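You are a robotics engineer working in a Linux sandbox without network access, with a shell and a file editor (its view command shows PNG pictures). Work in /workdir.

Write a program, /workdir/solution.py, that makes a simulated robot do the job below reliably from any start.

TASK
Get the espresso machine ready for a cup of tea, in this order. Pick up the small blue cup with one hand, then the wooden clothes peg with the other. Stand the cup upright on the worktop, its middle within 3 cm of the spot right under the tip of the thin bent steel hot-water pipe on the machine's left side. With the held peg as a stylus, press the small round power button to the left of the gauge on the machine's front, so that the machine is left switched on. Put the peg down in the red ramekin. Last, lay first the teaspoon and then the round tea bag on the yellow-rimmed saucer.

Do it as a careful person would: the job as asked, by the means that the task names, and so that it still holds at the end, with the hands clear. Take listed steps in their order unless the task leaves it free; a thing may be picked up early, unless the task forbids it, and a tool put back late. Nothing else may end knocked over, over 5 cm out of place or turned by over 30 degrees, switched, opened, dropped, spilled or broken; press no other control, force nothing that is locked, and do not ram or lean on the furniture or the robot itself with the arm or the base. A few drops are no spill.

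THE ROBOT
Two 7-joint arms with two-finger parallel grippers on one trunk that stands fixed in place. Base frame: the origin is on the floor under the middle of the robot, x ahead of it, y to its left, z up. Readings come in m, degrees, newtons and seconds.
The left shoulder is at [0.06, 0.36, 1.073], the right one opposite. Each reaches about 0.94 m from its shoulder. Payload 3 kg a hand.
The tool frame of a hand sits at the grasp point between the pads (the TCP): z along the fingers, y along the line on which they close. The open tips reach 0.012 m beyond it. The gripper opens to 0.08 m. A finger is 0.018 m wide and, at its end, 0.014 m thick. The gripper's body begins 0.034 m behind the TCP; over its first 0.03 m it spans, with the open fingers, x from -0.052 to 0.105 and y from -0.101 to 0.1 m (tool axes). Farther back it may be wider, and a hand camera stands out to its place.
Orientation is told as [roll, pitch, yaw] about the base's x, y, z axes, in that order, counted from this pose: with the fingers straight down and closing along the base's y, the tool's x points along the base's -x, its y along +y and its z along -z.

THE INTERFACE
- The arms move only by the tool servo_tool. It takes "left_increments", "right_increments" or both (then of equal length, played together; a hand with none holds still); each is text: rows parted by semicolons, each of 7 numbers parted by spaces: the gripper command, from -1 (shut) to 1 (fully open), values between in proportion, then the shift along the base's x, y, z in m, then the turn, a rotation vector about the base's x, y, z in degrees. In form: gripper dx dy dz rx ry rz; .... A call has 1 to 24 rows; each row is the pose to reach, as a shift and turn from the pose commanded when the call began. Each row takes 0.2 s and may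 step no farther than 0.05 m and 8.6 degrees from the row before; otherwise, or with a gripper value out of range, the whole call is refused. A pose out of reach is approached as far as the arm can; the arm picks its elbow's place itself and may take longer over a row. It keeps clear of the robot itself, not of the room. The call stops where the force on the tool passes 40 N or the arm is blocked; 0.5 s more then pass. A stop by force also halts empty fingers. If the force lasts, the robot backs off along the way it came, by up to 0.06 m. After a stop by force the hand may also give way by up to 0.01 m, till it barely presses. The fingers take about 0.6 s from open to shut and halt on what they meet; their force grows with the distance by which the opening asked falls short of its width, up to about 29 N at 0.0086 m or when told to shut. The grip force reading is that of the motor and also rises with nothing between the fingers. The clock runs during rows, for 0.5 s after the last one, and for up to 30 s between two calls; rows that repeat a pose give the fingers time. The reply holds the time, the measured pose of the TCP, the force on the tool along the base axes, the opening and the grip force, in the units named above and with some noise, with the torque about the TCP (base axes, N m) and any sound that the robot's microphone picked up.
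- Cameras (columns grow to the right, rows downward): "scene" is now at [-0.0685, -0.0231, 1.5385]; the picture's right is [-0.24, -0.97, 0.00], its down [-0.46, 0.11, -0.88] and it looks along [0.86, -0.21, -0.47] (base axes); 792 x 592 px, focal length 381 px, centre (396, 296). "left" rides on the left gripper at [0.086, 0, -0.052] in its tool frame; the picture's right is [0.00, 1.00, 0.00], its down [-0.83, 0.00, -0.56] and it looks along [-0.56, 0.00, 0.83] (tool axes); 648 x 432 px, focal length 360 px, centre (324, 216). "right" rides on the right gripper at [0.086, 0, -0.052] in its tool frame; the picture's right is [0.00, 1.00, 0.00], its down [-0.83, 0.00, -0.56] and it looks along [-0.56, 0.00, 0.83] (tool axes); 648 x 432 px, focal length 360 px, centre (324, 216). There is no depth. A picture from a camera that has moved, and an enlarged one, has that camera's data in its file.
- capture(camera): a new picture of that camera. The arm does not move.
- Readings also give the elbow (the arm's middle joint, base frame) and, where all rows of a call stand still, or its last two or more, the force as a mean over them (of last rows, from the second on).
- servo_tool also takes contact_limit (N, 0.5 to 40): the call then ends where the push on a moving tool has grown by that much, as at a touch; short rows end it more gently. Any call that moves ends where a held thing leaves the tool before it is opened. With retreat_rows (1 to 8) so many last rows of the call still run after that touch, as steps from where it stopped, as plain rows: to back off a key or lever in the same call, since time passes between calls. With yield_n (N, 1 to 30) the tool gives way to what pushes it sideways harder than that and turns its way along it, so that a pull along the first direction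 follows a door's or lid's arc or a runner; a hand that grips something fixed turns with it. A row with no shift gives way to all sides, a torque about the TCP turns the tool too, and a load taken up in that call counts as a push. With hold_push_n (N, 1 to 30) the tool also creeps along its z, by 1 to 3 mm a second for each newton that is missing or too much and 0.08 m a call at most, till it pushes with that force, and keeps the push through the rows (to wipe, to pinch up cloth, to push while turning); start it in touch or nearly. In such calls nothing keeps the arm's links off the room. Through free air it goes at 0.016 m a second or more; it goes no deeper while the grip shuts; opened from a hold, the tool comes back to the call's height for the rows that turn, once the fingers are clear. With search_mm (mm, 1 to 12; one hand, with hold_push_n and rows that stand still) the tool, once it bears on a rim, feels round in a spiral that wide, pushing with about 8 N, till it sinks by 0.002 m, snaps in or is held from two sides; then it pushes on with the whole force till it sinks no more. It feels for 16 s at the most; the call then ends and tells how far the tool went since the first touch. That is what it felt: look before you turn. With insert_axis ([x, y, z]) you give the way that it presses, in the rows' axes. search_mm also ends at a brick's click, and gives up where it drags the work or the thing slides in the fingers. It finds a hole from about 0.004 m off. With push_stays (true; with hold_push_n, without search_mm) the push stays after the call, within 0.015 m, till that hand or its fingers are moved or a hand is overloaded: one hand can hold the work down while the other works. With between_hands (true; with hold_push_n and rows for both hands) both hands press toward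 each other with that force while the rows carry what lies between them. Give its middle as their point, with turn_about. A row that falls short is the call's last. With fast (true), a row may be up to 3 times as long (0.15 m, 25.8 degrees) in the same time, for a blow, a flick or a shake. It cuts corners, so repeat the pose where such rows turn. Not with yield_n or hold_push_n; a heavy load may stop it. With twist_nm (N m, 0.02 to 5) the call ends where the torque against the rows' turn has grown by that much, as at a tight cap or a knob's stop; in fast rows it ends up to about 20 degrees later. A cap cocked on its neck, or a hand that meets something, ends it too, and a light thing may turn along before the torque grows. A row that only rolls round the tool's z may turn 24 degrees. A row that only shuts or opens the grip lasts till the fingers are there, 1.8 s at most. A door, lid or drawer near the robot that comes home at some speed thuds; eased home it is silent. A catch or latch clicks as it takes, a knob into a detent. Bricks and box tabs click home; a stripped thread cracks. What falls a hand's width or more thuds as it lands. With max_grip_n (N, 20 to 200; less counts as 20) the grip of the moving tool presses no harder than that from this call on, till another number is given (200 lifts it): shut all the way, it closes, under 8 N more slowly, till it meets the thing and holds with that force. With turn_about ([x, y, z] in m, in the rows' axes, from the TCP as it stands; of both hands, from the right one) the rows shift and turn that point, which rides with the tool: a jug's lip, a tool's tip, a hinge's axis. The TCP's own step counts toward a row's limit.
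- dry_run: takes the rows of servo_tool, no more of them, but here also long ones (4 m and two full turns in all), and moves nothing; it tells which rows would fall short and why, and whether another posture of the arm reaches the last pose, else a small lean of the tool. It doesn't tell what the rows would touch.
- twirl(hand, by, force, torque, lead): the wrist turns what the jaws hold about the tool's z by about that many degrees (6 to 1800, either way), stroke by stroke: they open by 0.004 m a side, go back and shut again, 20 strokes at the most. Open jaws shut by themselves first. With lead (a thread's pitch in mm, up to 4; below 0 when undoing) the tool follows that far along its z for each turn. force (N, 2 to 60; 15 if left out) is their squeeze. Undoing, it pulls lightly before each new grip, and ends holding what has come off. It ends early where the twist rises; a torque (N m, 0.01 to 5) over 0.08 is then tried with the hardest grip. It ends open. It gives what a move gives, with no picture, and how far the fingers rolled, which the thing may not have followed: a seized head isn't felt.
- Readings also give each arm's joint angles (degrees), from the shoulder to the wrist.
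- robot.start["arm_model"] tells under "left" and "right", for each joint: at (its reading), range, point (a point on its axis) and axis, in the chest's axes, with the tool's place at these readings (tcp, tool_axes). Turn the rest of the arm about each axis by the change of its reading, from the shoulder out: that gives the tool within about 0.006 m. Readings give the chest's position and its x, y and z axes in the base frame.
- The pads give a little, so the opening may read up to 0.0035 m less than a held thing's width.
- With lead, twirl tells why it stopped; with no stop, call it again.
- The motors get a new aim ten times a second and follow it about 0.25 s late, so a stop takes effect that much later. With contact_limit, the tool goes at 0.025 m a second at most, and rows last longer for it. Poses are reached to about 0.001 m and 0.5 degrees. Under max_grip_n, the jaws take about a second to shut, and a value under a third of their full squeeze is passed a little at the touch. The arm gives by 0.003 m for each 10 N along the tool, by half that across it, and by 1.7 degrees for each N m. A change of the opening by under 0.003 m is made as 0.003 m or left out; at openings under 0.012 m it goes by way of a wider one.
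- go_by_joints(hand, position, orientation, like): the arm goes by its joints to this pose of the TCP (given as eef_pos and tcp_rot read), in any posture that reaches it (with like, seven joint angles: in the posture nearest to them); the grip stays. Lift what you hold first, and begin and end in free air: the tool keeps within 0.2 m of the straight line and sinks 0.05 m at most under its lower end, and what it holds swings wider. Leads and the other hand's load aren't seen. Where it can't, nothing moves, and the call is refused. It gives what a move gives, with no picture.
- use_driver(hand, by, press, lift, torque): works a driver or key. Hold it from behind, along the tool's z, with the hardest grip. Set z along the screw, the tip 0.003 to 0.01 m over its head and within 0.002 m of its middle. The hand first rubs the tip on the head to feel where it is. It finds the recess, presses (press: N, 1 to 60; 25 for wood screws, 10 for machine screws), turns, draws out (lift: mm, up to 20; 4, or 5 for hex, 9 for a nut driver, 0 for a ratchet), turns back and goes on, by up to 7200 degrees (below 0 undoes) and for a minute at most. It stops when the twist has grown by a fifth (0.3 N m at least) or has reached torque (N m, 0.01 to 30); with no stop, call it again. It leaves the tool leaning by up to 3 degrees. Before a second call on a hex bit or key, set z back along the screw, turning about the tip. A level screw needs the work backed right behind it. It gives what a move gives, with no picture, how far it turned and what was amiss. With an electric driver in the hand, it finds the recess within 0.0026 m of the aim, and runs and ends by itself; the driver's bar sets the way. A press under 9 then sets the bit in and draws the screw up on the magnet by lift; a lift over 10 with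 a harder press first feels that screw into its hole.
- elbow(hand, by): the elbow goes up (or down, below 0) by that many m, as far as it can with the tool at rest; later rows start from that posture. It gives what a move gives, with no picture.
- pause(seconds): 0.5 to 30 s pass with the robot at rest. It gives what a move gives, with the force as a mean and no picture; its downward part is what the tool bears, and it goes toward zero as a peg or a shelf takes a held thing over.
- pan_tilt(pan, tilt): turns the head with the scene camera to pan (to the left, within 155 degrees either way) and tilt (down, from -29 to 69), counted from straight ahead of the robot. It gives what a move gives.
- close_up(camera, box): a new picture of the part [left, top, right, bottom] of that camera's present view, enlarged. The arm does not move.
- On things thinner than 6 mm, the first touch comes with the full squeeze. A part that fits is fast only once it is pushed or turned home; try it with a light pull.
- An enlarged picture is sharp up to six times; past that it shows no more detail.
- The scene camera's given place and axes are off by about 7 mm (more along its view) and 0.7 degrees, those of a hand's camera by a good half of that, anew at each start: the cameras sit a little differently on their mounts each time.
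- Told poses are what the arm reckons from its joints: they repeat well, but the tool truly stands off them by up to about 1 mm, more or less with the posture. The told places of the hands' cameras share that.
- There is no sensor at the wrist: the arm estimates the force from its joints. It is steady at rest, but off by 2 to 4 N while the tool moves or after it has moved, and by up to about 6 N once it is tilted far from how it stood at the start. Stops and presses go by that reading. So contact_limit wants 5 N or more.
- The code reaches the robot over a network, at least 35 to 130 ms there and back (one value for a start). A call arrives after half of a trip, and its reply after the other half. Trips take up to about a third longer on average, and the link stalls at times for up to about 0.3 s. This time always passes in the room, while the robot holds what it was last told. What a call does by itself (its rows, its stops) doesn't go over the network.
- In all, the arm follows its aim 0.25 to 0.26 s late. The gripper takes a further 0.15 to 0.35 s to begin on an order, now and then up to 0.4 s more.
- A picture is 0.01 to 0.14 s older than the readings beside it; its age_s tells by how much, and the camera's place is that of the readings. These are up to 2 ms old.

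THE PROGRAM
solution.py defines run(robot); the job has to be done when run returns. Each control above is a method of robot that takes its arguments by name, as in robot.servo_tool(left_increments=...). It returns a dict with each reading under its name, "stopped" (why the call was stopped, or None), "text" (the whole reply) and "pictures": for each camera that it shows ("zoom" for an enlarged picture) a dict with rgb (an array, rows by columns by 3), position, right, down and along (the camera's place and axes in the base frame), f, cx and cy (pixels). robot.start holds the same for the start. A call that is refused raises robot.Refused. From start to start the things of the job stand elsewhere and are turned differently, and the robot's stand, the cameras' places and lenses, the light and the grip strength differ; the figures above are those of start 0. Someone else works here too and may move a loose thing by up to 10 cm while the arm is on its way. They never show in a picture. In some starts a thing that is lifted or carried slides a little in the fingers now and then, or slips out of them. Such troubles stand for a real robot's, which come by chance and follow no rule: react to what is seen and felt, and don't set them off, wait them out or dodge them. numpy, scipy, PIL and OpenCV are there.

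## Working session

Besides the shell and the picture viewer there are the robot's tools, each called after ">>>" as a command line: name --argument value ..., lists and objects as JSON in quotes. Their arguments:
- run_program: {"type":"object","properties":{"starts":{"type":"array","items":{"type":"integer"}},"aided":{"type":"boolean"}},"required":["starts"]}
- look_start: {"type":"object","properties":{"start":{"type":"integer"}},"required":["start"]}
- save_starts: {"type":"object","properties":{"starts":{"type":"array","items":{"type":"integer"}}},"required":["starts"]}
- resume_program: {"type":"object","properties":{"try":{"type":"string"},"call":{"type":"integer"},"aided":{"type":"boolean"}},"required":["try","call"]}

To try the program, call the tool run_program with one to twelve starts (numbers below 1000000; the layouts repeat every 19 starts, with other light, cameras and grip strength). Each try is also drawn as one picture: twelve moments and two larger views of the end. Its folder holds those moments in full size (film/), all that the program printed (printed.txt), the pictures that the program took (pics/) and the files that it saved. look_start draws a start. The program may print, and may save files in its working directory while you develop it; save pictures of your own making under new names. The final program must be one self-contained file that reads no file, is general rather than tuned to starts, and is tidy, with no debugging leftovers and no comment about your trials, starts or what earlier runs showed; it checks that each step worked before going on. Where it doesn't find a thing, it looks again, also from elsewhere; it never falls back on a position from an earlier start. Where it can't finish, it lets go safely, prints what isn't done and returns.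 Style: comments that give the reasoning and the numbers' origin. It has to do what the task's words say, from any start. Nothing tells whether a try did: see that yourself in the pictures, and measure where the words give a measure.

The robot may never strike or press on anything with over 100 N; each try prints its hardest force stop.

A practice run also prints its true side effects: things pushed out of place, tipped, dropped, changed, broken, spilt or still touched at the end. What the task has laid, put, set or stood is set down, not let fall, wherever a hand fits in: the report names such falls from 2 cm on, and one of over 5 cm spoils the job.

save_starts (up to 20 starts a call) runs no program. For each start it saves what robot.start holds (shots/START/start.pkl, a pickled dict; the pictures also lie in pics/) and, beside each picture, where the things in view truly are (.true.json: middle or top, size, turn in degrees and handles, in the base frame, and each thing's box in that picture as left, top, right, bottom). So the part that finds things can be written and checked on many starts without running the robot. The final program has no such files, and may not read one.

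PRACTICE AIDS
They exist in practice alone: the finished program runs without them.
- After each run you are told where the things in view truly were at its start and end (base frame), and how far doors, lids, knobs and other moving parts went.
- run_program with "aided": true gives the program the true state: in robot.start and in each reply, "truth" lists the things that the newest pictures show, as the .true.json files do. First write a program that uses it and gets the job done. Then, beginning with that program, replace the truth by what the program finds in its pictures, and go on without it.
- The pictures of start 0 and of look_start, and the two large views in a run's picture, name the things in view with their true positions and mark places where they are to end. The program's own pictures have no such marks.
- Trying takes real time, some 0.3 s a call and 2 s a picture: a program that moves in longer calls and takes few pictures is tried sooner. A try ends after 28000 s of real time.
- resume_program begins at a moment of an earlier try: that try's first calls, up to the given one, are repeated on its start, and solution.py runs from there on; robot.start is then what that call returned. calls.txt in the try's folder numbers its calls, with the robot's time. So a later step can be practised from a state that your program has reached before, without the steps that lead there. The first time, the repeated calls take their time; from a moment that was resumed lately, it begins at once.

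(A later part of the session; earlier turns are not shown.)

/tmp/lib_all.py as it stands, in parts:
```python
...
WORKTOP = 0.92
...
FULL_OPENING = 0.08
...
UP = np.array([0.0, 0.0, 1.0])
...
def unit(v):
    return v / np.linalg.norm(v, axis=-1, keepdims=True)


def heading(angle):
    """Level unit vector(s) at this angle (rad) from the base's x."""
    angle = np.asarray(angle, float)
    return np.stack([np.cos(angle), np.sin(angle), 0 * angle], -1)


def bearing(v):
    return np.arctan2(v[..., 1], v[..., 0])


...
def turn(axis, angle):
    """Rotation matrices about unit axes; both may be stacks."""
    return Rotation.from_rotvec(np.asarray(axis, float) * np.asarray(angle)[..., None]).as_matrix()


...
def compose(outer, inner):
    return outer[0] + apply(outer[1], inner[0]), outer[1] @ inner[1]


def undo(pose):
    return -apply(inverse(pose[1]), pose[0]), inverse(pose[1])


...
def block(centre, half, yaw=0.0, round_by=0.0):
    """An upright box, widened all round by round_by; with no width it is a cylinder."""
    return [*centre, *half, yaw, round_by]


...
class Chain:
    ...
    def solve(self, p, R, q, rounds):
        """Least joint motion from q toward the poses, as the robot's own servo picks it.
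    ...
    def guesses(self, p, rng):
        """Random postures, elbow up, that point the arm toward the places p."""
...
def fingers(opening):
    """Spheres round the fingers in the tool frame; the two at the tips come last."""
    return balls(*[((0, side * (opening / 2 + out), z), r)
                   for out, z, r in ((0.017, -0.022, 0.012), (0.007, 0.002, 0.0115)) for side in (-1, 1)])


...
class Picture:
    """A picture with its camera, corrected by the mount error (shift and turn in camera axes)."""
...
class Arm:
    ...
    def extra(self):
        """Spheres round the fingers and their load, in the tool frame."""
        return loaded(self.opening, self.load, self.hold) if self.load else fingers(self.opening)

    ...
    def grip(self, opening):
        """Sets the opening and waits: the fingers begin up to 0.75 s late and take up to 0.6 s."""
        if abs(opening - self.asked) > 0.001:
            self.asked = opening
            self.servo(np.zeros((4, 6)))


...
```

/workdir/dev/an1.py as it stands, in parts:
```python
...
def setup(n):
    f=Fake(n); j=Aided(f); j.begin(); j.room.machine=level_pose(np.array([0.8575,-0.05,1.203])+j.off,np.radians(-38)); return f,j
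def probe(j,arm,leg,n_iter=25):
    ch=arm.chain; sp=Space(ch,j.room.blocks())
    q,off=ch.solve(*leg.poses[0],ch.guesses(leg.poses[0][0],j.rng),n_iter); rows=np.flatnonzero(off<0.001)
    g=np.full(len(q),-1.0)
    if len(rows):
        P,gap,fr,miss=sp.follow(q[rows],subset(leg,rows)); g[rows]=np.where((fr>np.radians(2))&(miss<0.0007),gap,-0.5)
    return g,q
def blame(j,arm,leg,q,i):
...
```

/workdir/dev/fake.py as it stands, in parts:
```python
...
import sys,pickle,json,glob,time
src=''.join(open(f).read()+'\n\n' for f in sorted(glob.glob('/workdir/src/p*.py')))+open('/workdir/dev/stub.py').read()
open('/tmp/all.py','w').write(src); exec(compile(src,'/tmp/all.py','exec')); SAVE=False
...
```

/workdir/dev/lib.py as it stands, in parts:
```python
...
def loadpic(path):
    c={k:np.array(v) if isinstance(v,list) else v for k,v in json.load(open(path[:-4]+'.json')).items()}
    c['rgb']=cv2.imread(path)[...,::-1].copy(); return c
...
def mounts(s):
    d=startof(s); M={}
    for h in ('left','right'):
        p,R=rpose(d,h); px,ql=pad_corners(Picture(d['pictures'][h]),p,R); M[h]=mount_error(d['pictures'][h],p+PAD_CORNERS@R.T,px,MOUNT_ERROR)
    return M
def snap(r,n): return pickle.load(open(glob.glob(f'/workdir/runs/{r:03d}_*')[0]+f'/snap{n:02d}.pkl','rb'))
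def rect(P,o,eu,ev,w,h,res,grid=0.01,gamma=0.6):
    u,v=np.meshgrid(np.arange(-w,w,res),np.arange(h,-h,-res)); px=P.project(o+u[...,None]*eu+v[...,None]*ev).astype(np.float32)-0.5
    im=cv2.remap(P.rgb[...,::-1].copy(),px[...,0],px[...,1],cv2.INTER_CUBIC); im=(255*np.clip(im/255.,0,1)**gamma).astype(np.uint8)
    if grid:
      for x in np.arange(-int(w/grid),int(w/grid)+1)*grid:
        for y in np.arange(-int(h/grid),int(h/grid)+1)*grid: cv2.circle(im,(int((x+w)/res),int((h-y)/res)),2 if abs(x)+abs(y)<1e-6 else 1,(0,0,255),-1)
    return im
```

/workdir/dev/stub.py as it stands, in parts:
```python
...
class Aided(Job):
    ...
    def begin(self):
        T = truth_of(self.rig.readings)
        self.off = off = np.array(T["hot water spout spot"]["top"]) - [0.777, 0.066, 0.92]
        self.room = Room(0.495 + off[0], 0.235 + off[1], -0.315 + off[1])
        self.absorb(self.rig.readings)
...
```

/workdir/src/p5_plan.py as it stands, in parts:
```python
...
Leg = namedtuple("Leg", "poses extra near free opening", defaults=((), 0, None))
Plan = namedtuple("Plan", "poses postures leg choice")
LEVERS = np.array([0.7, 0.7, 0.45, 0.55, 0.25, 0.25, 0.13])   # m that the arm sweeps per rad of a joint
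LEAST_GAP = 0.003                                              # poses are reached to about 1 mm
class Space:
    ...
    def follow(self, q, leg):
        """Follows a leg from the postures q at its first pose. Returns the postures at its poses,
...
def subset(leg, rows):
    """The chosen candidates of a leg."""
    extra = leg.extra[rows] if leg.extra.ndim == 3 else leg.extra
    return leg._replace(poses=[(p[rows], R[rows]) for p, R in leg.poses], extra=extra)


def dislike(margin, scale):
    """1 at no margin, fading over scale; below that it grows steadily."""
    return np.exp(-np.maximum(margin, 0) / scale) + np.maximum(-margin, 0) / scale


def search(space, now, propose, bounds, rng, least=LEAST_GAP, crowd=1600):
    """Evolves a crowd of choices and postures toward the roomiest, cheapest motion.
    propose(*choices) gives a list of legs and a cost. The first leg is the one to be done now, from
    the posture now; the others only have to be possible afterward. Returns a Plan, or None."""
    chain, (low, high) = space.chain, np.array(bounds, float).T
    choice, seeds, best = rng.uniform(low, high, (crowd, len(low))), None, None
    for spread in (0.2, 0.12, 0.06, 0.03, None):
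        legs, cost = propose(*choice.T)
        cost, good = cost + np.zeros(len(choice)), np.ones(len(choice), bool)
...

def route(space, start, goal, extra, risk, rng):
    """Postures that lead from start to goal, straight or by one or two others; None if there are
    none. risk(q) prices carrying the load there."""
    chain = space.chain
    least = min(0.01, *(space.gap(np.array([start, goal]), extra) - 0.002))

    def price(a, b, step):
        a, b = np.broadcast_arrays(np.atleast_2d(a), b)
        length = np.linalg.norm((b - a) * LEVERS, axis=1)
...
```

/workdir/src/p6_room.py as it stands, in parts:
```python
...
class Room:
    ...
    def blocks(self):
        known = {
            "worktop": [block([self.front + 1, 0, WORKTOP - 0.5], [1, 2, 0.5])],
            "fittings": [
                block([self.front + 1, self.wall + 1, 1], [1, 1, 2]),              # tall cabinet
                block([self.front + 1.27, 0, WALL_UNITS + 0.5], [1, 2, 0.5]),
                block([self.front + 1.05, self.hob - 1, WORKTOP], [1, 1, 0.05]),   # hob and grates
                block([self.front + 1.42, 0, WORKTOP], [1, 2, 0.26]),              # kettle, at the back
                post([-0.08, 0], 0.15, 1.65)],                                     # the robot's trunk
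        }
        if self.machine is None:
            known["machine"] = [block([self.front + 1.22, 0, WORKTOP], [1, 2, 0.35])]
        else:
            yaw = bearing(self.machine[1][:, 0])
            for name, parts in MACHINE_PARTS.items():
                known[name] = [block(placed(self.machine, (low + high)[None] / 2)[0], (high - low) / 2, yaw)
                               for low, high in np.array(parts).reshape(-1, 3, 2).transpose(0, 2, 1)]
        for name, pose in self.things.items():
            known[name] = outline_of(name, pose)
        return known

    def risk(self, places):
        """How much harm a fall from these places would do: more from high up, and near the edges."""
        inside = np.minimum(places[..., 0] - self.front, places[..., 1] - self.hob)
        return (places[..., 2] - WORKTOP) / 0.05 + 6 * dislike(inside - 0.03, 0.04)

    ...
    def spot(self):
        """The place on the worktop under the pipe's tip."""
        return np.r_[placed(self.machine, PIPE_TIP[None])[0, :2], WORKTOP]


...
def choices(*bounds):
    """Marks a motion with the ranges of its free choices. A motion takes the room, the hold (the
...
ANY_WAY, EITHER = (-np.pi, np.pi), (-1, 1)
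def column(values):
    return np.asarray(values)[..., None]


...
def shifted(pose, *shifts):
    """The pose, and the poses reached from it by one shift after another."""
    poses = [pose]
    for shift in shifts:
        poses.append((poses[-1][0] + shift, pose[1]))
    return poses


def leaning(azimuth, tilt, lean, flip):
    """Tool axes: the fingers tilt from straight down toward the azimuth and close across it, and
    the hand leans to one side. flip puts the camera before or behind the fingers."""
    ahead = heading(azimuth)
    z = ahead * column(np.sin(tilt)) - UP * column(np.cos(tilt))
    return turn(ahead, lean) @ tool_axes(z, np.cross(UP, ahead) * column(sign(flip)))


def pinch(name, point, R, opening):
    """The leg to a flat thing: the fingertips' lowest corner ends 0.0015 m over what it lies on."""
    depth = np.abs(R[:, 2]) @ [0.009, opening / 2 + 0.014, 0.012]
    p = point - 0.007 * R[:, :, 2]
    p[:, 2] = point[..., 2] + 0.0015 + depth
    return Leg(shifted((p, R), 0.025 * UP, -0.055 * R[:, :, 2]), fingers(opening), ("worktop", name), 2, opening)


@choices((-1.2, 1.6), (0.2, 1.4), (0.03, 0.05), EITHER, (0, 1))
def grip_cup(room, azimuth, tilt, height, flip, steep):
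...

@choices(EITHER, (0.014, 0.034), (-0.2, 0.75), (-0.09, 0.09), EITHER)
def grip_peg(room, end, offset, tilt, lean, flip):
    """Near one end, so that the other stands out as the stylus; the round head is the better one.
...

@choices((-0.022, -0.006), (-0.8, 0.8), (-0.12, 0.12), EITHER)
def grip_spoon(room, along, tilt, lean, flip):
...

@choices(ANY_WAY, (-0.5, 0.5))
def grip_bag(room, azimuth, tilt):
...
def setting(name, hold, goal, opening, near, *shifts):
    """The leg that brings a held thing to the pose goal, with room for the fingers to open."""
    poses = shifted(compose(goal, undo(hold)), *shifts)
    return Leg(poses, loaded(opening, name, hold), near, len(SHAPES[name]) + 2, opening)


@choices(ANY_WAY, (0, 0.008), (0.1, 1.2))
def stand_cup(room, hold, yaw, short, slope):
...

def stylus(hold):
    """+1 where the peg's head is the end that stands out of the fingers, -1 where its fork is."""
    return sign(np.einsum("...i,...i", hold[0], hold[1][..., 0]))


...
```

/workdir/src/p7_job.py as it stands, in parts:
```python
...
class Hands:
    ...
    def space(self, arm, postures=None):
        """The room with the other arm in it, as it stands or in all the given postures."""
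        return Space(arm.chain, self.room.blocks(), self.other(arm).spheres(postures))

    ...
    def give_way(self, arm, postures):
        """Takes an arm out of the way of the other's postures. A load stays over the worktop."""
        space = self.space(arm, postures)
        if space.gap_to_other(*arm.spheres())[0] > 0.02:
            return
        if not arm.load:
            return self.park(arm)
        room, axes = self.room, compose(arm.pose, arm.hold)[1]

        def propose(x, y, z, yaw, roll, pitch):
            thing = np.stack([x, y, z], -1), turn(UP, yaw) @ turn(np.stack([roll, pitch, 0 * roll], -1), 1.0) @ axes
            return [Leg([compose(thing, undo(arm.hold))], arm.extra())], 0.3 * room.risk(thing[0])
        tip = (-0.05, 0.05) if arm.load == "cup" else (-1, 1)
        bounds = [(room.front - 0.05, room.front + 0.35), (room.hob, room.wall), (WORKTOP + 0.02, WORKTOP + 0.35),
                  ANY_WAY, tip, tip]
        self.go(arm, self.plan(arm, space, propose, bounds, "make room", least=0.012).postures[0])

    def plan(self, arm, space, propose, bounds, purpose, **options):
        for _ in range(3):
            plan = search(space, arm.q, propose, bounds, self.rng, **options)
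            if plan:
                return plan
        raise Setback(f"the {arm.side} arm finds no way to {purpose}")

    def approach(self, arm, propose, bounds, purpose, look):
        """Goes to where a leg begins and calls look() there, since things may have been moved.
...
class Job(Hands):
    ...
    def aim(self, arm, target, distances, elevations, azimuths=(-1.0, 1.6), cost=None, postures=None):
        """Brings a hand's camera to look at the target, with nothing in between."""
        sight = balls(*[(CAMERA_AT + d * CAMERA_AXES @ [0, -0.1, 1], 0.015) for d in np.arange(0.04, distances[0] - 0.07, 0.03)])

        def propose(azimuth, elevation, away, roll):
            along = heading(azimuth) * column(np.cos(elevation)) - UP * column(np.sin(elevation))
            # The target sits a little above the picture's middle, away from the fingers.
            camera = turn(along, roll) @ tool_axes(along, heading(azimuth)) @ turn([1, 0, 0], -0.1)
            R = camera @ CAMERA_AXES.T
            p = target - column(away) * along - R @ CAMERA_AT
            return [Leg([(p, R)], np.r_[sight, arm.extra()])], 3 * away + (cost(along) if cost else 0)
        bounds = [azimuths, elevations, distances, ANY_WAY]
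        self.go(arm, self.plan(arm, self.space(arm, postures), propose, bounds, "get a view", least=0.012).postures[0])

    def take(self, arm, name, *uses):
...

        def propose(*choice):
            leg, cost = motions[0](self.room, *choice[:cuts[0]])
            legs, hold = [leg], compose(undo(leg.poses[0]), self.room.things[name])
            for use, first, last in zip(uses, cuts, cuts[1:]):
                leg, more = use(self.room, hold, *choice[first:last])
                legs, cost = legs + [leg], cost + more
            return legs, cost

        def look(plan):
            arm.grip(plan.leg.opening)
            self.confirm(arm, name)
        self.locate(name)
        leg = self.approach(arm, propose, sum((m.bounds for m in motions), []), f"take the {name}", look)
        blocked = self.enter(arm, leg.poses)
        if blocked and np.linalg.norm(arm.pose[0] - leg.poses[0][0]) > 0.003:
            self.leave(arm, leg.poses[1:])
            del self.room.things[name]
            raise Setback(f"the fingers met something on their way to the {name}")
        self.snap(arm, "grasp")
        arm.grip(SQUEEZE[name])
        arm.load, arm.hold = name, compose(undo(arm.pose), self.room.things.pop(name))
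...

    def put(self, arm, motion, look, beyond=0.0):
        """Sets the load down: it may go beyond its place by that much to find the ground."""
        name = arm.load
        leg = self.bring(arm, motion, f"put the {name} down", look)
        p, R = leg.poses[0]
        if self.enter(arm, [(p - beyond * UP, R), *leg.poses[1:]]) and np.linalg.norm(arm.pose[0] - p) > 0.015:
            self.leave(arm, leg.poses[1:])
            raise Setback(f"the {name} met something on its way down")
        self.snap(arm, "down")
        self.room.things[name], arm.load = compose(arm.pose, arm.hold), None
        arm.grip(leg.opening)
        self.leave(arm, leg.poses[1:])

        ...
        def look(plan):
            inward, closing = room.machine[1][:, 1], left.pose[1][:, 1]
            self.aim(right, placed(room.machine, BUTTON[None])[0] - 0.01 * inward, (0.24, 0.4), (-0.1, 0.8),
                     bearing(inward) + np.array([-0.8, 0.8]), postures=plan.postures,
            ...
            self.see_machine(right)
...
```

View /workdir/dev/m1.png

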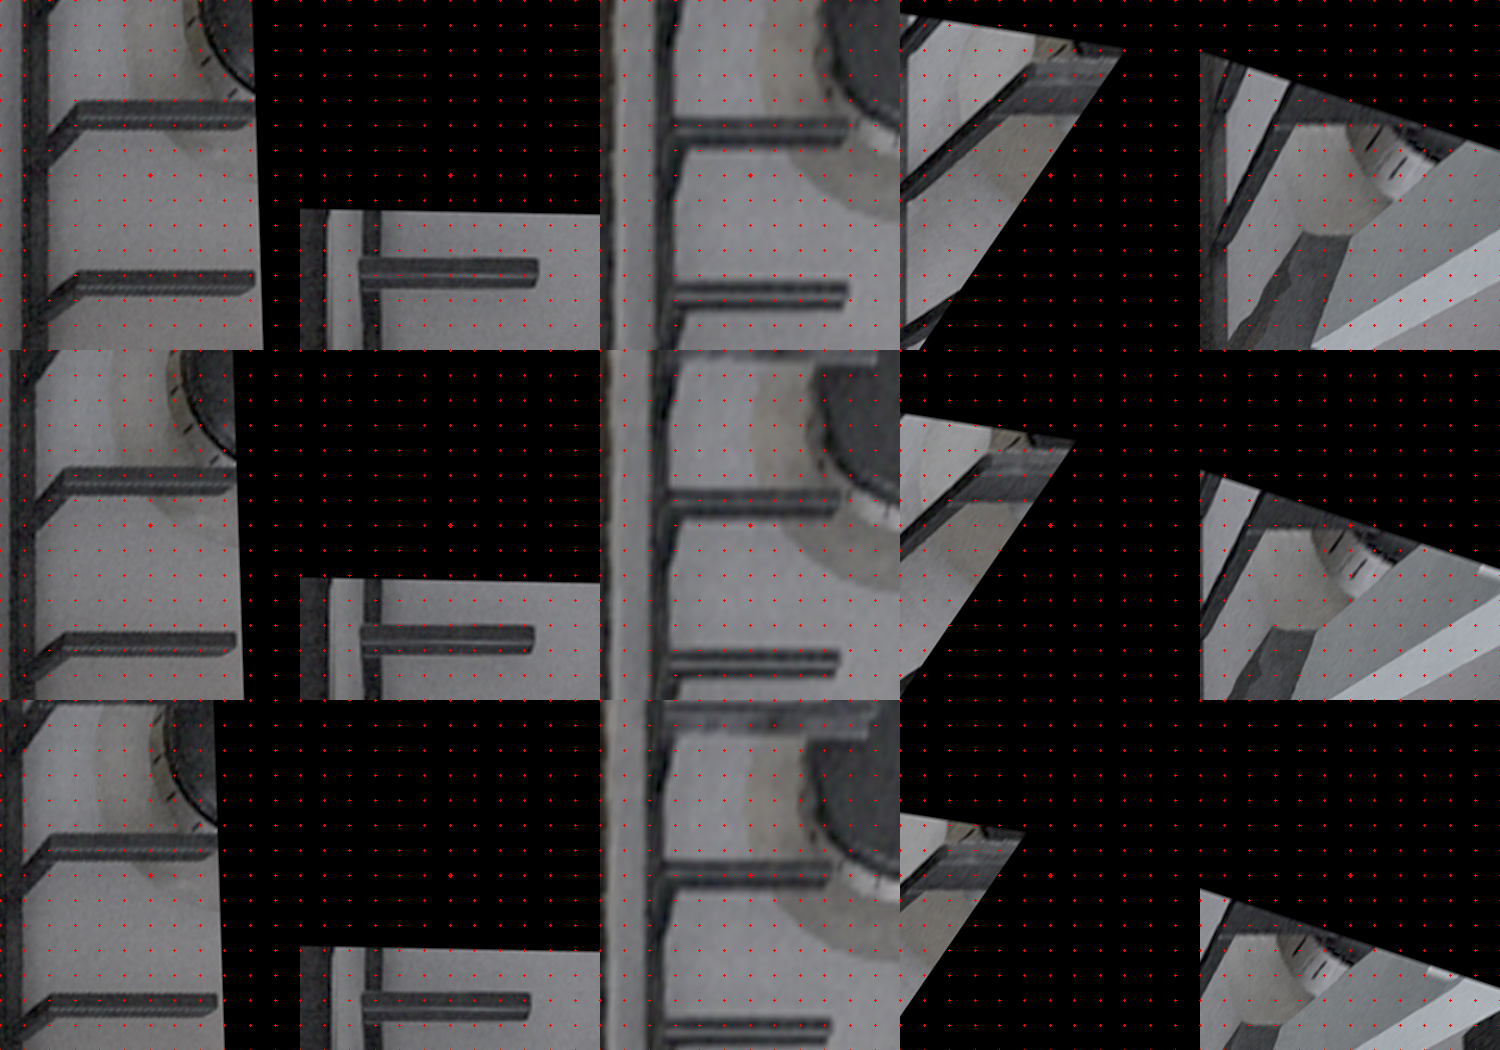

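```bash
cd /workdir/dev; cat > t9.py <<'E'
from lib import *
M=mounts(0)['right']
a=np.radians(96); c=np.array([0.725,-0.223,0.92])
Ps=[Picture(snap(7,n)['shot'],M) for n in (3,4,5)]+[Picture(loadpic(f'../runs/003_start0/pics/{n:03d}_right.png'),M) for n in (3,)]
rows=[rect(P,c+0.01*UP,heading(a),UP,0.08,0.02,0.00012,0.005) for P in Ps]
rows.append(rect(Picture(snap(7,22)['shot'],M),c+0.008*UP,heading(a),heading(a+np.pi/2),0.08,0.02,0.00012,0.005))
rows.append(rect(Picture(loadpic(f'../runs/003_start0/pics/017_right.png'),M),c+0.008*UP,heading(a),heading(a+np.pi/2),0.08,0.02,0.00012,0.005))
cv2.imwrite('m1.png',np.vstack(rows)); print([ (P.position-c).round(3) for P in Ps])
E
python3 t9.py
```

```text
[array([-0.185,  0.133,  0.196]), array([-0.117,  0.122,  0.156]), array([-0.118,  0.121,  0.175]), array([-0.375, -0.063,  0.336])]
```

View /workdir/dev/m1.png

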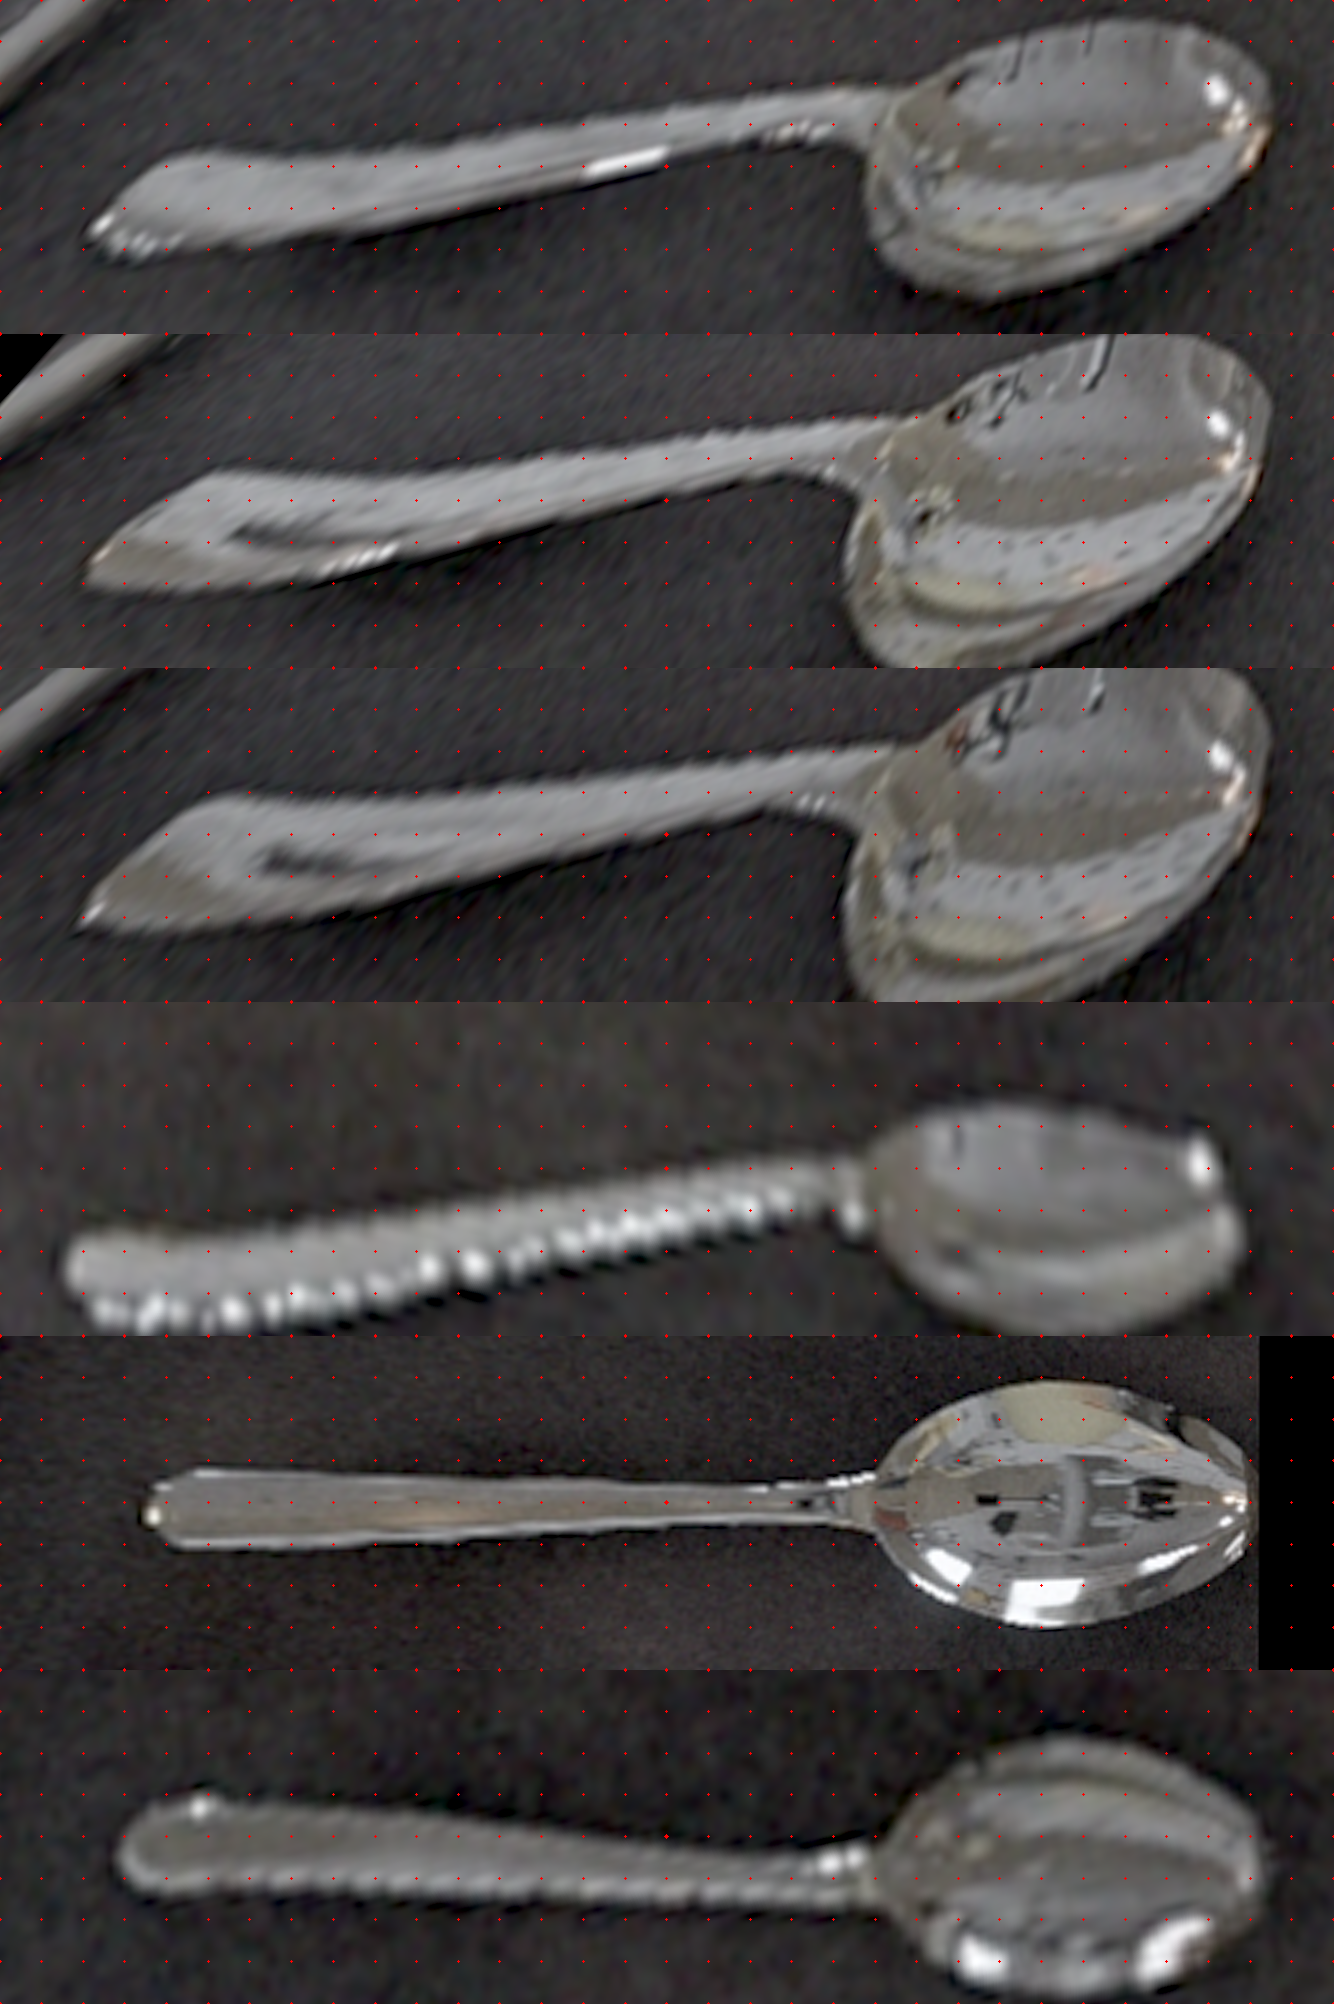

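```bash
cd /workdir; python3 - <<'E'
p='/workdir/src/p6_room.py'; s=open(p).read()
s=s.replace('''                block([self.front + 1.05, self.hob - 1, WORKTOP], [1, 1, 0.05]),   # hob and grates
''','''                block([self.front + 1.05, self.hob - 1, WORKTOP], [1, 1, 0.008]),  # hob
                block([self.front + 1.1, self.hob - 1.015, WORKTOP], [1, 1, 0.053]),   # its grates
''')
old=s[s.index("@choices((-1.2, 1.6), (0.2, 1.4)"):s.index("@choices(EITHER, (0.014")]
new='''@choices((-1.5, 1.5), (0, 1), (0.042, 0.052), EITHER, (0, 1))
def grip_cup(room, azimuth, slant, height, flip, steep):
    """Across the cup's body, with the handle well clear of the fingers. Under the pipe only two
    ranges of tilt keep the camera off both pipe and worktop: one with it below, one with it on top."""
    place, axes = room.things["cup"]
    R = leaning(azimuth, np.where(flip < 0, 1.02 + 0.28 * slant, 0.72 + 0.16 * slant), 0 * slant, flip)
    way = unit(column(steep) * UP - column(1 - steep) * R[:, :, 2])
    leg = Leg(shifted((place + column(height) * UP - 0.005 * R[:, :, 2], R), 0.08 * way), fingers(FULL_OPENING),
              ("worktop", "cup"), 0, FULL_OPENING)
    return leg, 20 * (height - 0.042) + 2 * np.maximum(np.abs(R[:, :, 1] @ axes[:, 0]) - 0.65, 0)


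'''
s=s.replace(old,new)
old=s[s.index("@choices((-0.022, -0.006)"):s.index("@choices(ANY_WAY, (-0.5, 0.5))")]
new='''@choices((-0.002, 0.008), (-0.7, 0.7), (-0.24, 0.24), EITHER)
def grip_spoon(room, along, tilt, lean, flip):
    """Near the neck, where the spoon balances and its handle arches 0.01 m over the worktop."""
    place, axes = room.things["spoon"]
    R = leaning(bearing(axes[:, 0]) + 0 * tilt, tilt, lean, flip)
    return pinch("spoon", place + column(along) * axes[:, 0], R, 0.022), tilt ** 2 + 2 * np.abs(lean)


'''
s=s.replace(old,new)
old=s[s.index("@choices(ANY_WAY, (0, 0.008), (0.1, 1.2))"):s.index("def stylus")]
new='''@choices((-0.3, 1.4), (0, 0.008), (0.1, 1.2))
def stand_cup(room, hold, azimuth, short, slope):
    """With its handle, the cup's middle lies 0.02 m off its axis; halfway between the two goes on
    the spot. The cup may stay a little short of it where the hand needs the room."""
    axes = turn(UP, azimuth - bearing(hold[1][..., 2, :]))
    place = room.spot - 0.01 * axes[:, :, 0] - column(short) * heading(azimuth)
    way = UP * column(np.sin(slope)) - heading(azimuth) * column(np.cos(slope))
    return setting("cup", hold, (place, axes), FULL_OPENING, ("worktop",), 0.015 * UP, 0.065 * way), 60 * short


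'''
s=s.replace(old,new)
open(p,'w').write(s)

p='/workdir/src/p5_plan.py'; s=open(p).read()
old=s[s.index("def search("):s.index("def route(")]
new='''def search(space, now, propose, bounds, rng, least=LEAST_GAP, crowd=1500):
    """Evolves a crowd of choices and postures toward the roomiest, cheapest motion.
    bounds has a list of ranges for each leg, and propose(*choices) gives a (leg, cost) for each.
    The first leg is to be done now, from the posture now; the others only have to be possible
    afterward. Returns a Plan, or None."""
    chain, (low, high) = space.chain, np.concatenate(bounds).T
    owner = np.repeat(range(len(bounds)), [len(b) for b in bounds])
    choice, seeds, best = rng.uniform(low, high, (crowd, len(low))), None, None
    spreads = [0.2, 0.12, 0.08, 0.05, 0.03, 0.02]
    for generation in range(16):
        offers = propose(*choice.T)
        if seeds is None:
            seeds = np.array([chain.guesses(leg.poses[0][0], rng) for leg, _ in offers])
            seeds[0, ::5] = now
        burdens, good = np.zeros((len(offers), len(choice))), np.ones(len(choice), bool)
        for k, (leg, cost) in enumerate(offers):
            seeds[k], off = chain.solve(*leg.poses[0], seeds[k], 16)
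            rows = np.flatnonzero(off < 0.002)
            burdens[k], fits = 12 + 100 * off, np.zeros(len(choice), bool)
            if len(rows):
                postures, gap, freedom, miss = space.follow(seeds[k, rows], subset(leg, rows))
                miss = np.maximum(miss, off[rows])
                fits[rows] = (gap > least) & (freedom > np.radians(2)) & (miss < 0.0007)
                burdens[k, rows] = (dislike(gap - least, 0.008) + dislike(freedom, np.radians(6))
                                    + 300 * miss + ~fits[rows])
                if k == 0:
                    burdens[0, rows] += 0.2 * np.linalg.norm((postures[:, -1] - now) * LEVERS, axis=1)
                    ways = dict(zip(rows, postures))
            # Until something fits, what fits counts for more than what is liked.
            burdens[k] += cost * (1 if best or generation < 4 else 0.2)
            good &= fits
        total = burdens.sum(0)
        if good.any():
            i = np.flatnonzero(good)[total[good].argmin()]
            leg = subset(offers[0][0], i)
            best = Plan(leg.poses, ways[i], leg, choice[i].copy())
        spread = spreads.pop(0) if best else 0.2 * 0.5 ** (generation % 3)
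        if not spreads:
            break
        # The best 40 stay. Their children vary them, take a leg over from another that does that
        # leg well, or draw a choice or a posture anew.
        parents = np.resize(np.argsort(total - 100 * good)[:40], crowd // 3)
        child = (np.arange(len(parents)) >= 40)[:, None]
        donors = np.array([np.where(child[:, 0] & (rng.random(len(parents)) < 0.3),
                                    rng.choice(np.argsort(burden)[:60], len(parents)), parents) for burden in burdens])
        shape = (len(parents), len(low))
        choice = choice[donors[owner].T, np.arange(len(low))]
        choice = np.clip(choice + child * spread * (high - low) * rng.normal(size=shape) / 2, low, high)
        choice = np.where(child & (rng.random(shape) < spread / 2), rng.uniform(low, high, shape), choice)
        seeds = np.array([np.where(child & (rng.random((len(parents), 1)) < spread),
                                   chain.guesses(leg.poses[0][0][rows], rng),
                                   q[rows] + child * 2 * spread * rng.normal(size=(len(parents), 7)))
                          for q, rows, (leg, _) in zip(seeds, donors, offers)])
    return best


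'''
s=s.replace(old,new)
open(p,'w').write(s)

p='/workdir/src/p7_job.py'; s=open(p).read()
s=s.replace("return [Leg([compose(thing, undo(arm.hold))], arm.extra())], 0.3 * room.risk(thing[0])","return [(Leg([compose(thing, undo(arm.hold))], arm.extra()), 0.3 * room.risk(thing[0]))]")
s=s.replace('self.plan(arm, space, propose, bounds, "make room"','self.plan(arm, space, propose, [bounds], "make room"')
s=s.replace("return [Leg([(p, R)], np.r_[sight, arm.extra()])], 3 * away + (cost(along) if cost else 0)","return [(Leg([(p, R)], np.r_[sight, arm.extra()]), 3 * away + (cost(along) if cost else 0))]")
s=s.replace("bounds = [azimuths, elevations, distances, ANY_WAY]","bounds = [[azimuths, elevations, distances, ANY_WAY]]")
old=s[s.index("            leg, cost = motions[0]"):s.index("        def look(plan):\n            arm.grip")]
new='''            grip = motions[0](self.room, *choice[:cuts[0]])
            hold = compose(undo(grip[0].poses[0]), self.room.things[name])
            return [grip] + [use(self.room, hold, *choice[first:last]) for use, first, last in zip(uses, cuts, cuts[1:])]

'''
s=s.replace(old,new)
s=s.replace("sum((m.bounds for m in motions), [])","[m.bounds for m in motions]")
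old=s[s.index("        def propose(*choice):\n            leg, cost = motion("):s.index("    def put(")]
s=s.replace(old,'''        return self.approach(arm, lambda *choice: [motion(self.room, arm.hold, *choice)], [motion.bounds], purpose, look)

''')
open(p,'w').write(s)
p='/workdir/dev/stub.py'; s=open(p).read()
s=s.replace("-0.315 + off[1]","-0.318 + off[1]"); open(p,'w').write(s)
E
cat > dev/an2.py <<'E'
from an1 import *
for n in map(int,sys.argv[1:]):
    f,j=setup(n); print('=====',n); j.room.things.pop('cup'); peg=j.room.things['peg']
    for end in (1,-1):
      for flip in (1,-1):
        for tilt in (-0.4,-0.2,0,0.3,0.6):
            N=1200; c=j.rng.uniform(*np.array(grip_peg.bounds).T,(N,5)); c[:,0]=end; c[:,2]=tilt; c[:,4]=flip
            j.room.things['peg']=peg
            leg,cost=grip_peg(j.room,*c.T); g,q=probe(j,j.left,leg); i=g.argmax(); b=blame(j,j.left,leg,q,i)
            hold=compose(undo(leg.poses[0]),peg); j.room.things.pop('peg'); out=''
            for m in (press_button,stow_peg):
                c2=j.rng.uniform(*np.array(m.bounds).T,(N,3)); leg2,_=m(j.room,hold,*c2.T); g2,q2=probe(j,j.left,leg2); k=g2.argmax()
                out+='| %.0f n%d %s'%(1000*g2[k],(g2>0.003).sum(),blame(j,j.left,leg2,q2,k)[:40])
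            print(end,flip,tilt,'pick %.0f n%d'%(1000*g[i],(g>0.003).sum()),c[i,[1,3]].round(3),b[:60],out)
E
cd dev; (OMP_NUM_THREADS=1 python3 fake.py 2 3 15 16 17 9 > /tmp/a.txt 2>&1 &) ; OMP_NUM_THREADS=1 python3 an2.py 2; sleep 100; grep -v -e "^STEP" -e "button None" -e PRESS -e "get a view \[" -e "spoon down \[" -e "tea bag" /tmp/a.txt | cut -c1-170
```

```text
===== 2
1 1 -0.4 pick -18 n0 [0.017 0.024] 0:fittings0/s45=-17 0:machine5/s15=-7 0:machine6/s14=-17 1:f | 29 n37 | -9 n0 0:fittings0/s32=1 0:ramekin0/s43=-8 1:fi
1 1 -0.2 pick -31 n0 [0.015 0.085] 0:fittings0/s45=-31 1:fittings0/s45=-31 2:fittings0/s45=-19 | 36 n70 | 9 n18 
1 1 0 pick -47 n0 [0.014 0.071] 0:fittings0/s45=-47 1:fittings0/s45=-47 2:fittings0/s45=-45 | 38 n110 | 10 n51 
1 1 0.3 pick -77 n0 [0.014 0.069] 0:fittings0/s45=-64 1:fittings0/s45=-64 2:fittings0/s45=-77 | 38 n130 | 10 n70 
1 1 0.6 pick -152 n0 [0.014 0.086] 0:worktop0/s45=-4 0:fittings0/s14=-125 1:fittings0/s14=-125  | 38 n117 | 10 n101 
1 -1 -0.4 pick 0 n0 [0.034 0.089] 0:fittings0/s17=4 1:fittings0/s17=4 2:machine5/s45=0 | -16 n0 0:fittings0/s6=1 0:panel0/s45=-16 1:pane| -11 n0 0:worktop0/s45=-11 0:ramekin0/s53=6
1 -1 -0.2 pick 5 n7 [0.02  0.084] 2:machine5/s45=5 | 9 n2 | 9 n10 
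1 -1 0 pick 2 n0 [0.014 0.067] 0:fittings0/s17=2 1:fittings0/s17=2 2:fittings0/s17=3 | 35 n50 | 10 n15 
1 -1 0.3 pick -75 n0 [0.015 0.085] 0:fittings0/s14=-61 1:fittings0/s14=-61 2:fittings0/s14=-75 | 38 n149 | 10 n43 
1 -1 0.6 pick -153 n0 [0.014 0.08 ] 0:fittings0/s14=-125 1:fittings0/s14=-125 2:fittings0/s14=-1 | 38 n180 | 10 n67 
-1 1 -0.4 pick -57 n0 [ 0.034 -0.082] 0:fittings0/s14=-39 1:fittings0/s14=-39 2:fittings0/s14=-57 | 26 n34 | -5 n0 0:ramekin0/s43=-5
-1 1 -0.2 pick -3 n0 [ 0.033 -0.09 ] 0:fittings0/s14=5 0:machine5/s45=4 1:fittings0/s14=5 1:machi | 38 n75 | 10 n19 
-1 1 0 pick -2 n0 [ 0.032 -0.084] 1:machine5/s45=0 2:machine5/s45=1 | 38 n107 | 10 n60 
-1 1 0.3 pick -14 n0 [ 0.016 -0.071] 0:machine5/s15=-8 0:machine6/s14=-14 1:machine5/s16=-5 1:mac | 38 n114 | 10 n47 
-1 1 0.6 pick -29 n0 [ 0.032 -0.077] 0:worktop0/s45=-4 0:panel0/s14=-22 0:machine2/s14=3 0:machin | 38 n123 | 10 n93 
-1 -1 -0.4 pick -58 n0 [ 0.034 -0.08 ] 0:fittings0/s14=-39 1:fittings0/s14=-39 2:fittings0/s14=-58 | -19 n0 0:panel0/s45=-19 1:panel0/s45=-13| -8 n0 0:worktop0/s45=-6 0:ramekin0/s52=5
-1 -1 -0.2 pick -23 n0 [ 0.034 -0.088] 0:fittings0/s45=-15 1:fittings0/s45=-15 2:fittings0/s45=-23 | 9 n5 | 9 n4 
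-1 -1 0 pick -4 n0 [ 0.033 -0.057] 0:fittings0/s45=-4 0:machine5/s49=-3 1:fittings0/s45=-4 1:ma | 36 n53 | 10 n21 
-1 -1 0.3 pick -23 n0 [ 0.014 -0.009] 0:fittings0/s45=1 0:machine5/s15=-14 0:machine6/s14=-23 1:fi | 38 n157 | 10 n47 
-1 -1 0.6 pick -27 n0 [ 0.032 -0.09 ] 0:panel0/s14=-20 0:machine2/s14=5 0:machine5/s16=-27 0:machi | 38 n153 | 10 n76 
===== 2
  plan right take the cup [ 0.305  0.748  0.051  0.51   0.595 -0.222  0.006  0.336] gap 0.0131 q [ 56.  30. -31. 107. -71.  -2.  89.] 1.8s
  plan left take the peg [-0.929  0.032  0.144 -0.086  0.794  0.062  0.006  0.643  0.002  0.626 -0.904] gap 0.0038 q [ 68.  66. -76.  88.  56.  75. 102.] 4.8s
  plan right make room [ 0.692 -0.079  0.962  1.328  0.006  0.037] gap 0.0372 q [  54.   37.  -52.   96.   78.   79. -115.] 1.1s
  plan right put the cup down [0.985 0.007 0.236] gap 0.0082 q [ 58.  52. -37.  76.  88.  35. -78.] 1.0s
  plan left make room [ 0.775  0.132  1.232  1.745 -0.65   0.044] gap 0.0312 q [  52.   33.  -52.   65.   19.   66. -138.] 0.5s
  plan left press the button [0.004 0.004 0.468] gap 0.0359 q [ 56.  37. -42.  65.  27.  54.  72.] 0.5s
  plan left put the peg down [ 1.066  0.6   -0.94 ] gap 0.0080 q [ 55.  38. -44.  90.  23. 115.  46.] 0.6s
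  plan right take the spoon [ 0.008 -0.084 -0.002  0.502  0.861  0.344] gap 0.0230 q [ 9. 43. 10. 75. -9. 68. -6.] 1.6s
hops 38 cpu 24
===== 3
  plan right take the cup [0.647 0.871 0.052 0.394 0.183 0.987 0.001 1.09 ] gap 0.0119 q [ 21.  38.   8. 100. -37.  -7.  26.] 2.7s
  plan left take the peg [-0.44   0.027 -0.013  0.033 -0.816  0.017  0.115  1.512 -0.751  0.604  0.016] gap 0.0122 q [ 65.  66. -77.  89.  64.  77. 104.] 3.2s
  plan right make room [ 0.811 -0.077  0.953 -0.169 -0.039  0.044] gap 0.0303 q [ -3.  39.  25.  94. -35.   6.  16.] 0.5s
  plan right put the cup down [1.004 0.007 0.219] gap 0.0089 q [ 10.  60.  34.  66.   2.  18. -42.] 0.7s
  plan left make room [ 0.751  0.135  1.136 -1.935  0.168 -0.002] gap 0.0291 q [ 51.  42. -57.  65.  39.  79.  12.] 0.5s
  plan left press the button [-0.023  0.012  1.42 ] gap 0.0260 q [  67.   50.  -62.   73.  128.   28. -179.] 0.4s
  plan left put the peg down [0.218 0.6   0.056] gap 0.0080 q [  69.   37.  -63.  102.   41.  100. -174.] 0.6s
  plan right take the spoon [-0.001  0.005  0.061 -0.586 -2.415 -0.475] gap 0.0220 q [ 11.  54.   5.  56.  -8.  68. -37.] 1.5s
hops 34 cpu 20
===== 15
  plan right take the cup [0.301 0.784 0.051 0.023 0.359 0.019 0.007 0.731] gap 0.0131 q [ 44.  31. -12. 101. -74.   8.  89.] 2.0s
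  plan left take the peg [-0.654  0.025  0.133  0.012 -0.965 -0.02   0.051  1.244  2.534  0.613  0.019] gap 0.0227 q [  -4.   22.   19.  112.  -19.   43. -121.] 1.8s
  plan right make room [ 0.733 -0.025  0.959 -0.001 -0.022  0.045] gap 0.0297 q [ 32.  27. -10. 106. -38.   2.  45.] 0.6s
  plan right put the cup down [0.944 0.007 0.839] gap 0.0087 q [ 28.  52.  12.  72.  30.  13. -49.] 0.8s
  plan left make room [ 0.706  0.214  1.138 -0.026 -0.083  0.11 ] gap 0.0285 q [ -16.   19.   36.   86.  -11.   79. -129.] 0.5s
  plan left press the button [0.009 0.002 1.059] gap 0.0305 q [-11.  26.  39.  95. -40.   5. -71.] 0.5s
  plan left put the peg down [ 1.319  0.615 -0.034] gap 0.0080 q [ -17.    7.   35.  127.   31.   53. -108.] 0.7s
  plan right take the spoon [ 0.005 -0.079 -0.    -0.085 -2.264 -0.344] gap 0.0273 q [  7.  41.  19.  82. -14.  55.  -6.] 1.4s
hops 29 cpu 17
===== 16
  plan right take the cup [-0.23   0.513  0.052 -0.264  0.99  -0.26   0.002  0.524] gap 0.0045 q [  31.   20.  -10.  117. -117.   34.  -39.] 1.6s
  plan left take the peg [ 0.129  0.024 -0.027  0.016 -0.649 -0.068 -0.071 -1.158 -2.96   0.642  0.007] gap 0.0270 q [ 69.  39. -53. 102.  39.  57. -46.] 1.7s
  plan right make room [ 0.729 -0.141  0.951  0.251  0.032  0.044] gap 0.0303 q [ -18.   25.   38.  112. -131.   28.  -51.] 0.5s
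  plan right put the cup down [0.455 0.001 0.535] gap 0.0085 q [  -3.   52.   42.   81. -141.   19.  -67.] 0.7s
  plan left make room [ 0.633  0.094  1.166 -1.887  0.107  0.057] gap 0.0419 q [  75.   11.  -52.   96.    6.   73. -131.] 0.6s
  plan left press the button [-0.049  0.003 -1.334] gap 0.0214 q [  73.   45.  -57.   76.  117.   20. -174.] 0.5s
  plan left put the peg down [ 1.333  0.633 -0.03 ] gap 0.0081 q [  72.   50.  -61.   88.   83.   79. -111.] 0.7s
  plan right take the spoon [ 0.005 -0.164  0.201  0.912  2.73   0.712] gap 0.0082 q [  11.   32.   -3.   96.  -16.   47. -159.] 2.4s
hops 31 cpu 19
===== 17
```

```bash
cd /workdir/dev; sleep 20; grep -v -e "^STEP" -e "button None" -e PRESS -e "get a view \[" -e "spoon down \[" -e "tea bag" /tmp/a.txt | cut -c1-170 | sed -n '/===== 17/,$p'; cat > an3.py <<'E'
from an1 import *
for n in map(int,sys.argv[1:]):
    f,j=setup(n); print('=====',n)
    for flip in (1,-1):
        for az in (-1.4,-1.2,-1.0,-0.8,-0.6,-0.3,0,0.3,0.6,0.9,1.2,1.4):
            N=600; c=j.rng.uniform(*np.array(grip_cup.bounds).T,(N,5)); c[:,0]=az; c[:,3]=flip
            leg,cost=grip_cup(j.room,*c.T); g,q=probe(j,j.right,leg); i=g.argmax()
            print(flip,az,'pick %.0f n%d'%(1000*g[i],(g>0.003).sum()),c[i,[1,2]].round(3),blame(j,j.right,leg,q,i)[:100])
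E
OMP_NUM_THREADS=1 python3 an3.py 17
```

```text
===== 17
  plan right take the cup [-0.682  0.443  0.052 -0.946  0.571  0.557  0.002  0.905] gap 0.0041 q [ 17.  22.  -3. 115. -98.  47. -48.] 1.7s
  plan left take the peg [ 0.573  0.032  0.243 -0.001 -0.856 -0.029 -0.055 -0.861  1.781  0.605  0.166] gap 0.0157 q [ 45.  29. -25.  99.   5.  65. -37.] 2.4s
  plan right put the cup down [0.372 0.005 0.65 ] gap 0.0085 q [  19.   44.   11.   79. -134.   12.  -49.] 0.8s
  plan left make room [ 0.705  0.135  1.157 -1.474 -0.046 -0.118] gap 0.0319 q [  31.   15.   -9.   87.   -3.   71. -117.] 0.5s
  plan left press the button [ 0.011  0.008 -0.845] gap 0.0359 q [ 33.  30.  -1.  76. -19.  26. -76.] 0.5s
  plan left put the peg down [ 1.934  0.6   -0.206] gap 0.0080 q [ 37.  32.   2.  93.  -3.  32. -24.] 0.6s
  plan right take the spoon [ 0.001  0.056 -0.     0.515  0.966  0.439] gap 0.0155 q [   7.   39.    7.   81.   -4.   63. -174.] 1.7s
hops 33 cpu 19
===== 9
  plan right take the cup [-1.002  0.75   0.051 -0.888  0.319  0.166  0.001  0.694] gap 0.0057 q [ 20.  38.   7.  92. -82.  75. -53.] 1.6s
  plan left take the peg [-1.     0.033  0.067 -0.003  0.406  0.005  0.086  1.197 -0.065  0.608 -0.528] gap 0.0136 q [ 30.  33. -17.  94.   7.  54.  85.] 2.1s
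  plan right make room [ 0.776 -0.08   0.958  1.045 -0.011 -0.049] gap 0.0344 q [  23.   29.   -2.   99. -135.   26.  -33.] 0.5s
  plan right put the cup down [0.276 0.    0.406] gap 0.0112 q [  27.   58.    4.   57. -114.   15.  -64.] 0.8s
  plan left make room [ 0.751  0.199  1.123  0.372 -0.284 -0.202] gap 0.0264 q [ 66.  36. -69.  87.  43.  64.  88.] 0.5s
  plan left press the button [ 0.    -0.002  0.901] gap 0.0358 q [ 61.  46. -54.  67.  64.  37.  50.] 0.5s
  plan left put the peg down [ 1.327  0.6   -0.587] gap 0.0080 q [ 61.  45. -59.  89.  53. 111.  59.] 0.6s
  plan right take the spoon [ 0.007 -0.087  0.001 -0.496 -2.273 -0.309] gap 0.0274 q [  9.  49.  12.  66. -12.  61.  18.] 1.3s
hops 34 cpu 18
===== 17
1 -1.4 pick -14 n0 [0.991 0.045] 0:worktop0/s45=-6 0:cup1/s53=-14 0:ramekin0/s11=5
1 -1.2 pick 3 n62 [0.977 0.051] 0:cup1/s53=3
1 -1.0 pick 10 n74 [0.012 0.052] 
1 -0.8 pick 3 n0 [0.015 0.052] 0:saucer0/s45=3
1 -0.6 pick 2 n0 [0.027 0.051] 0:fittings3/s52=3 0:saucer0/s45=2
1 -0.3 pick -4 n0 [0.211 0.052] 0:fittings3/s52=-4 0:saucer0/s45=-1
1 0 pick -6 n0 [0.308 0.052] 0:fittings3/s52=-6 0:saucer0/s45=-3
1 0.3 pick -5 n0 [0.973 0.05 ] 0:worktop0/s45=6 0:fittings2/s45=-5 0:fittings3/s45=-5 0:saucer0/s45=-2
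1 0.6 pick -32 n0 [0.033 0.051] 0:fittings3/s45=-32
1 0.9 pick -32 n0 [0.015 0.051] 0:fittings3/s45=-32
1 1.2 pick -32 n0 [0.038 0.052] 0:fittings3/s45=-32 0:cup1/s52=3
1 1.4 pick -32 n0 [0.009 0.051] 0:fittings3/s45=-32 0:cup1/s52=-15
-1 -1.4 pick -13 n0 [0.996 0.049] 0:cup1/s52=-13 0:spoon0/s43=-8 0:ramekin0/s11=-5
-1 -1.2 pick 4 n131 [0.513 0.052] 0:cup1/s52=4 0:spoon0/s43=5
-1 -1.0 pick 13 n117 [0.061 0.051] 
-1 -0.8 pick 10 n82 [0.142 0.051] 
-1 -0.6 pick 3 n2 [0.059 0.052] 0:fittings3/s53=3
-1 -0.3 pick -4 n0 [0.438 0.051] 0:fittings3/s53=-4 0:saucer0/s43=3
-1 0 pick -6 n0 [0.002 0.052] 0:fittings3/s53=-6
-1 0.3 pick -5 n0 [0.023 0.052] 0:fittings3/s53=-5
-1 0.6 pick -15 n0 [0.023 0.052] 0:fittings3/s44=-15
-1 0.9 pick -24 n0 [0.314 0.051] 0:fittings3/s43=-24
-1 1.2 pick -25 n0 [0.02  0.052] 0:fittings3/s43=-25 0:cup1/s53=4
-1 1.4 pick -25 n0 [0.042 0.051] 0:fittings3/s43=-25 0:cup1/s53=-14
```

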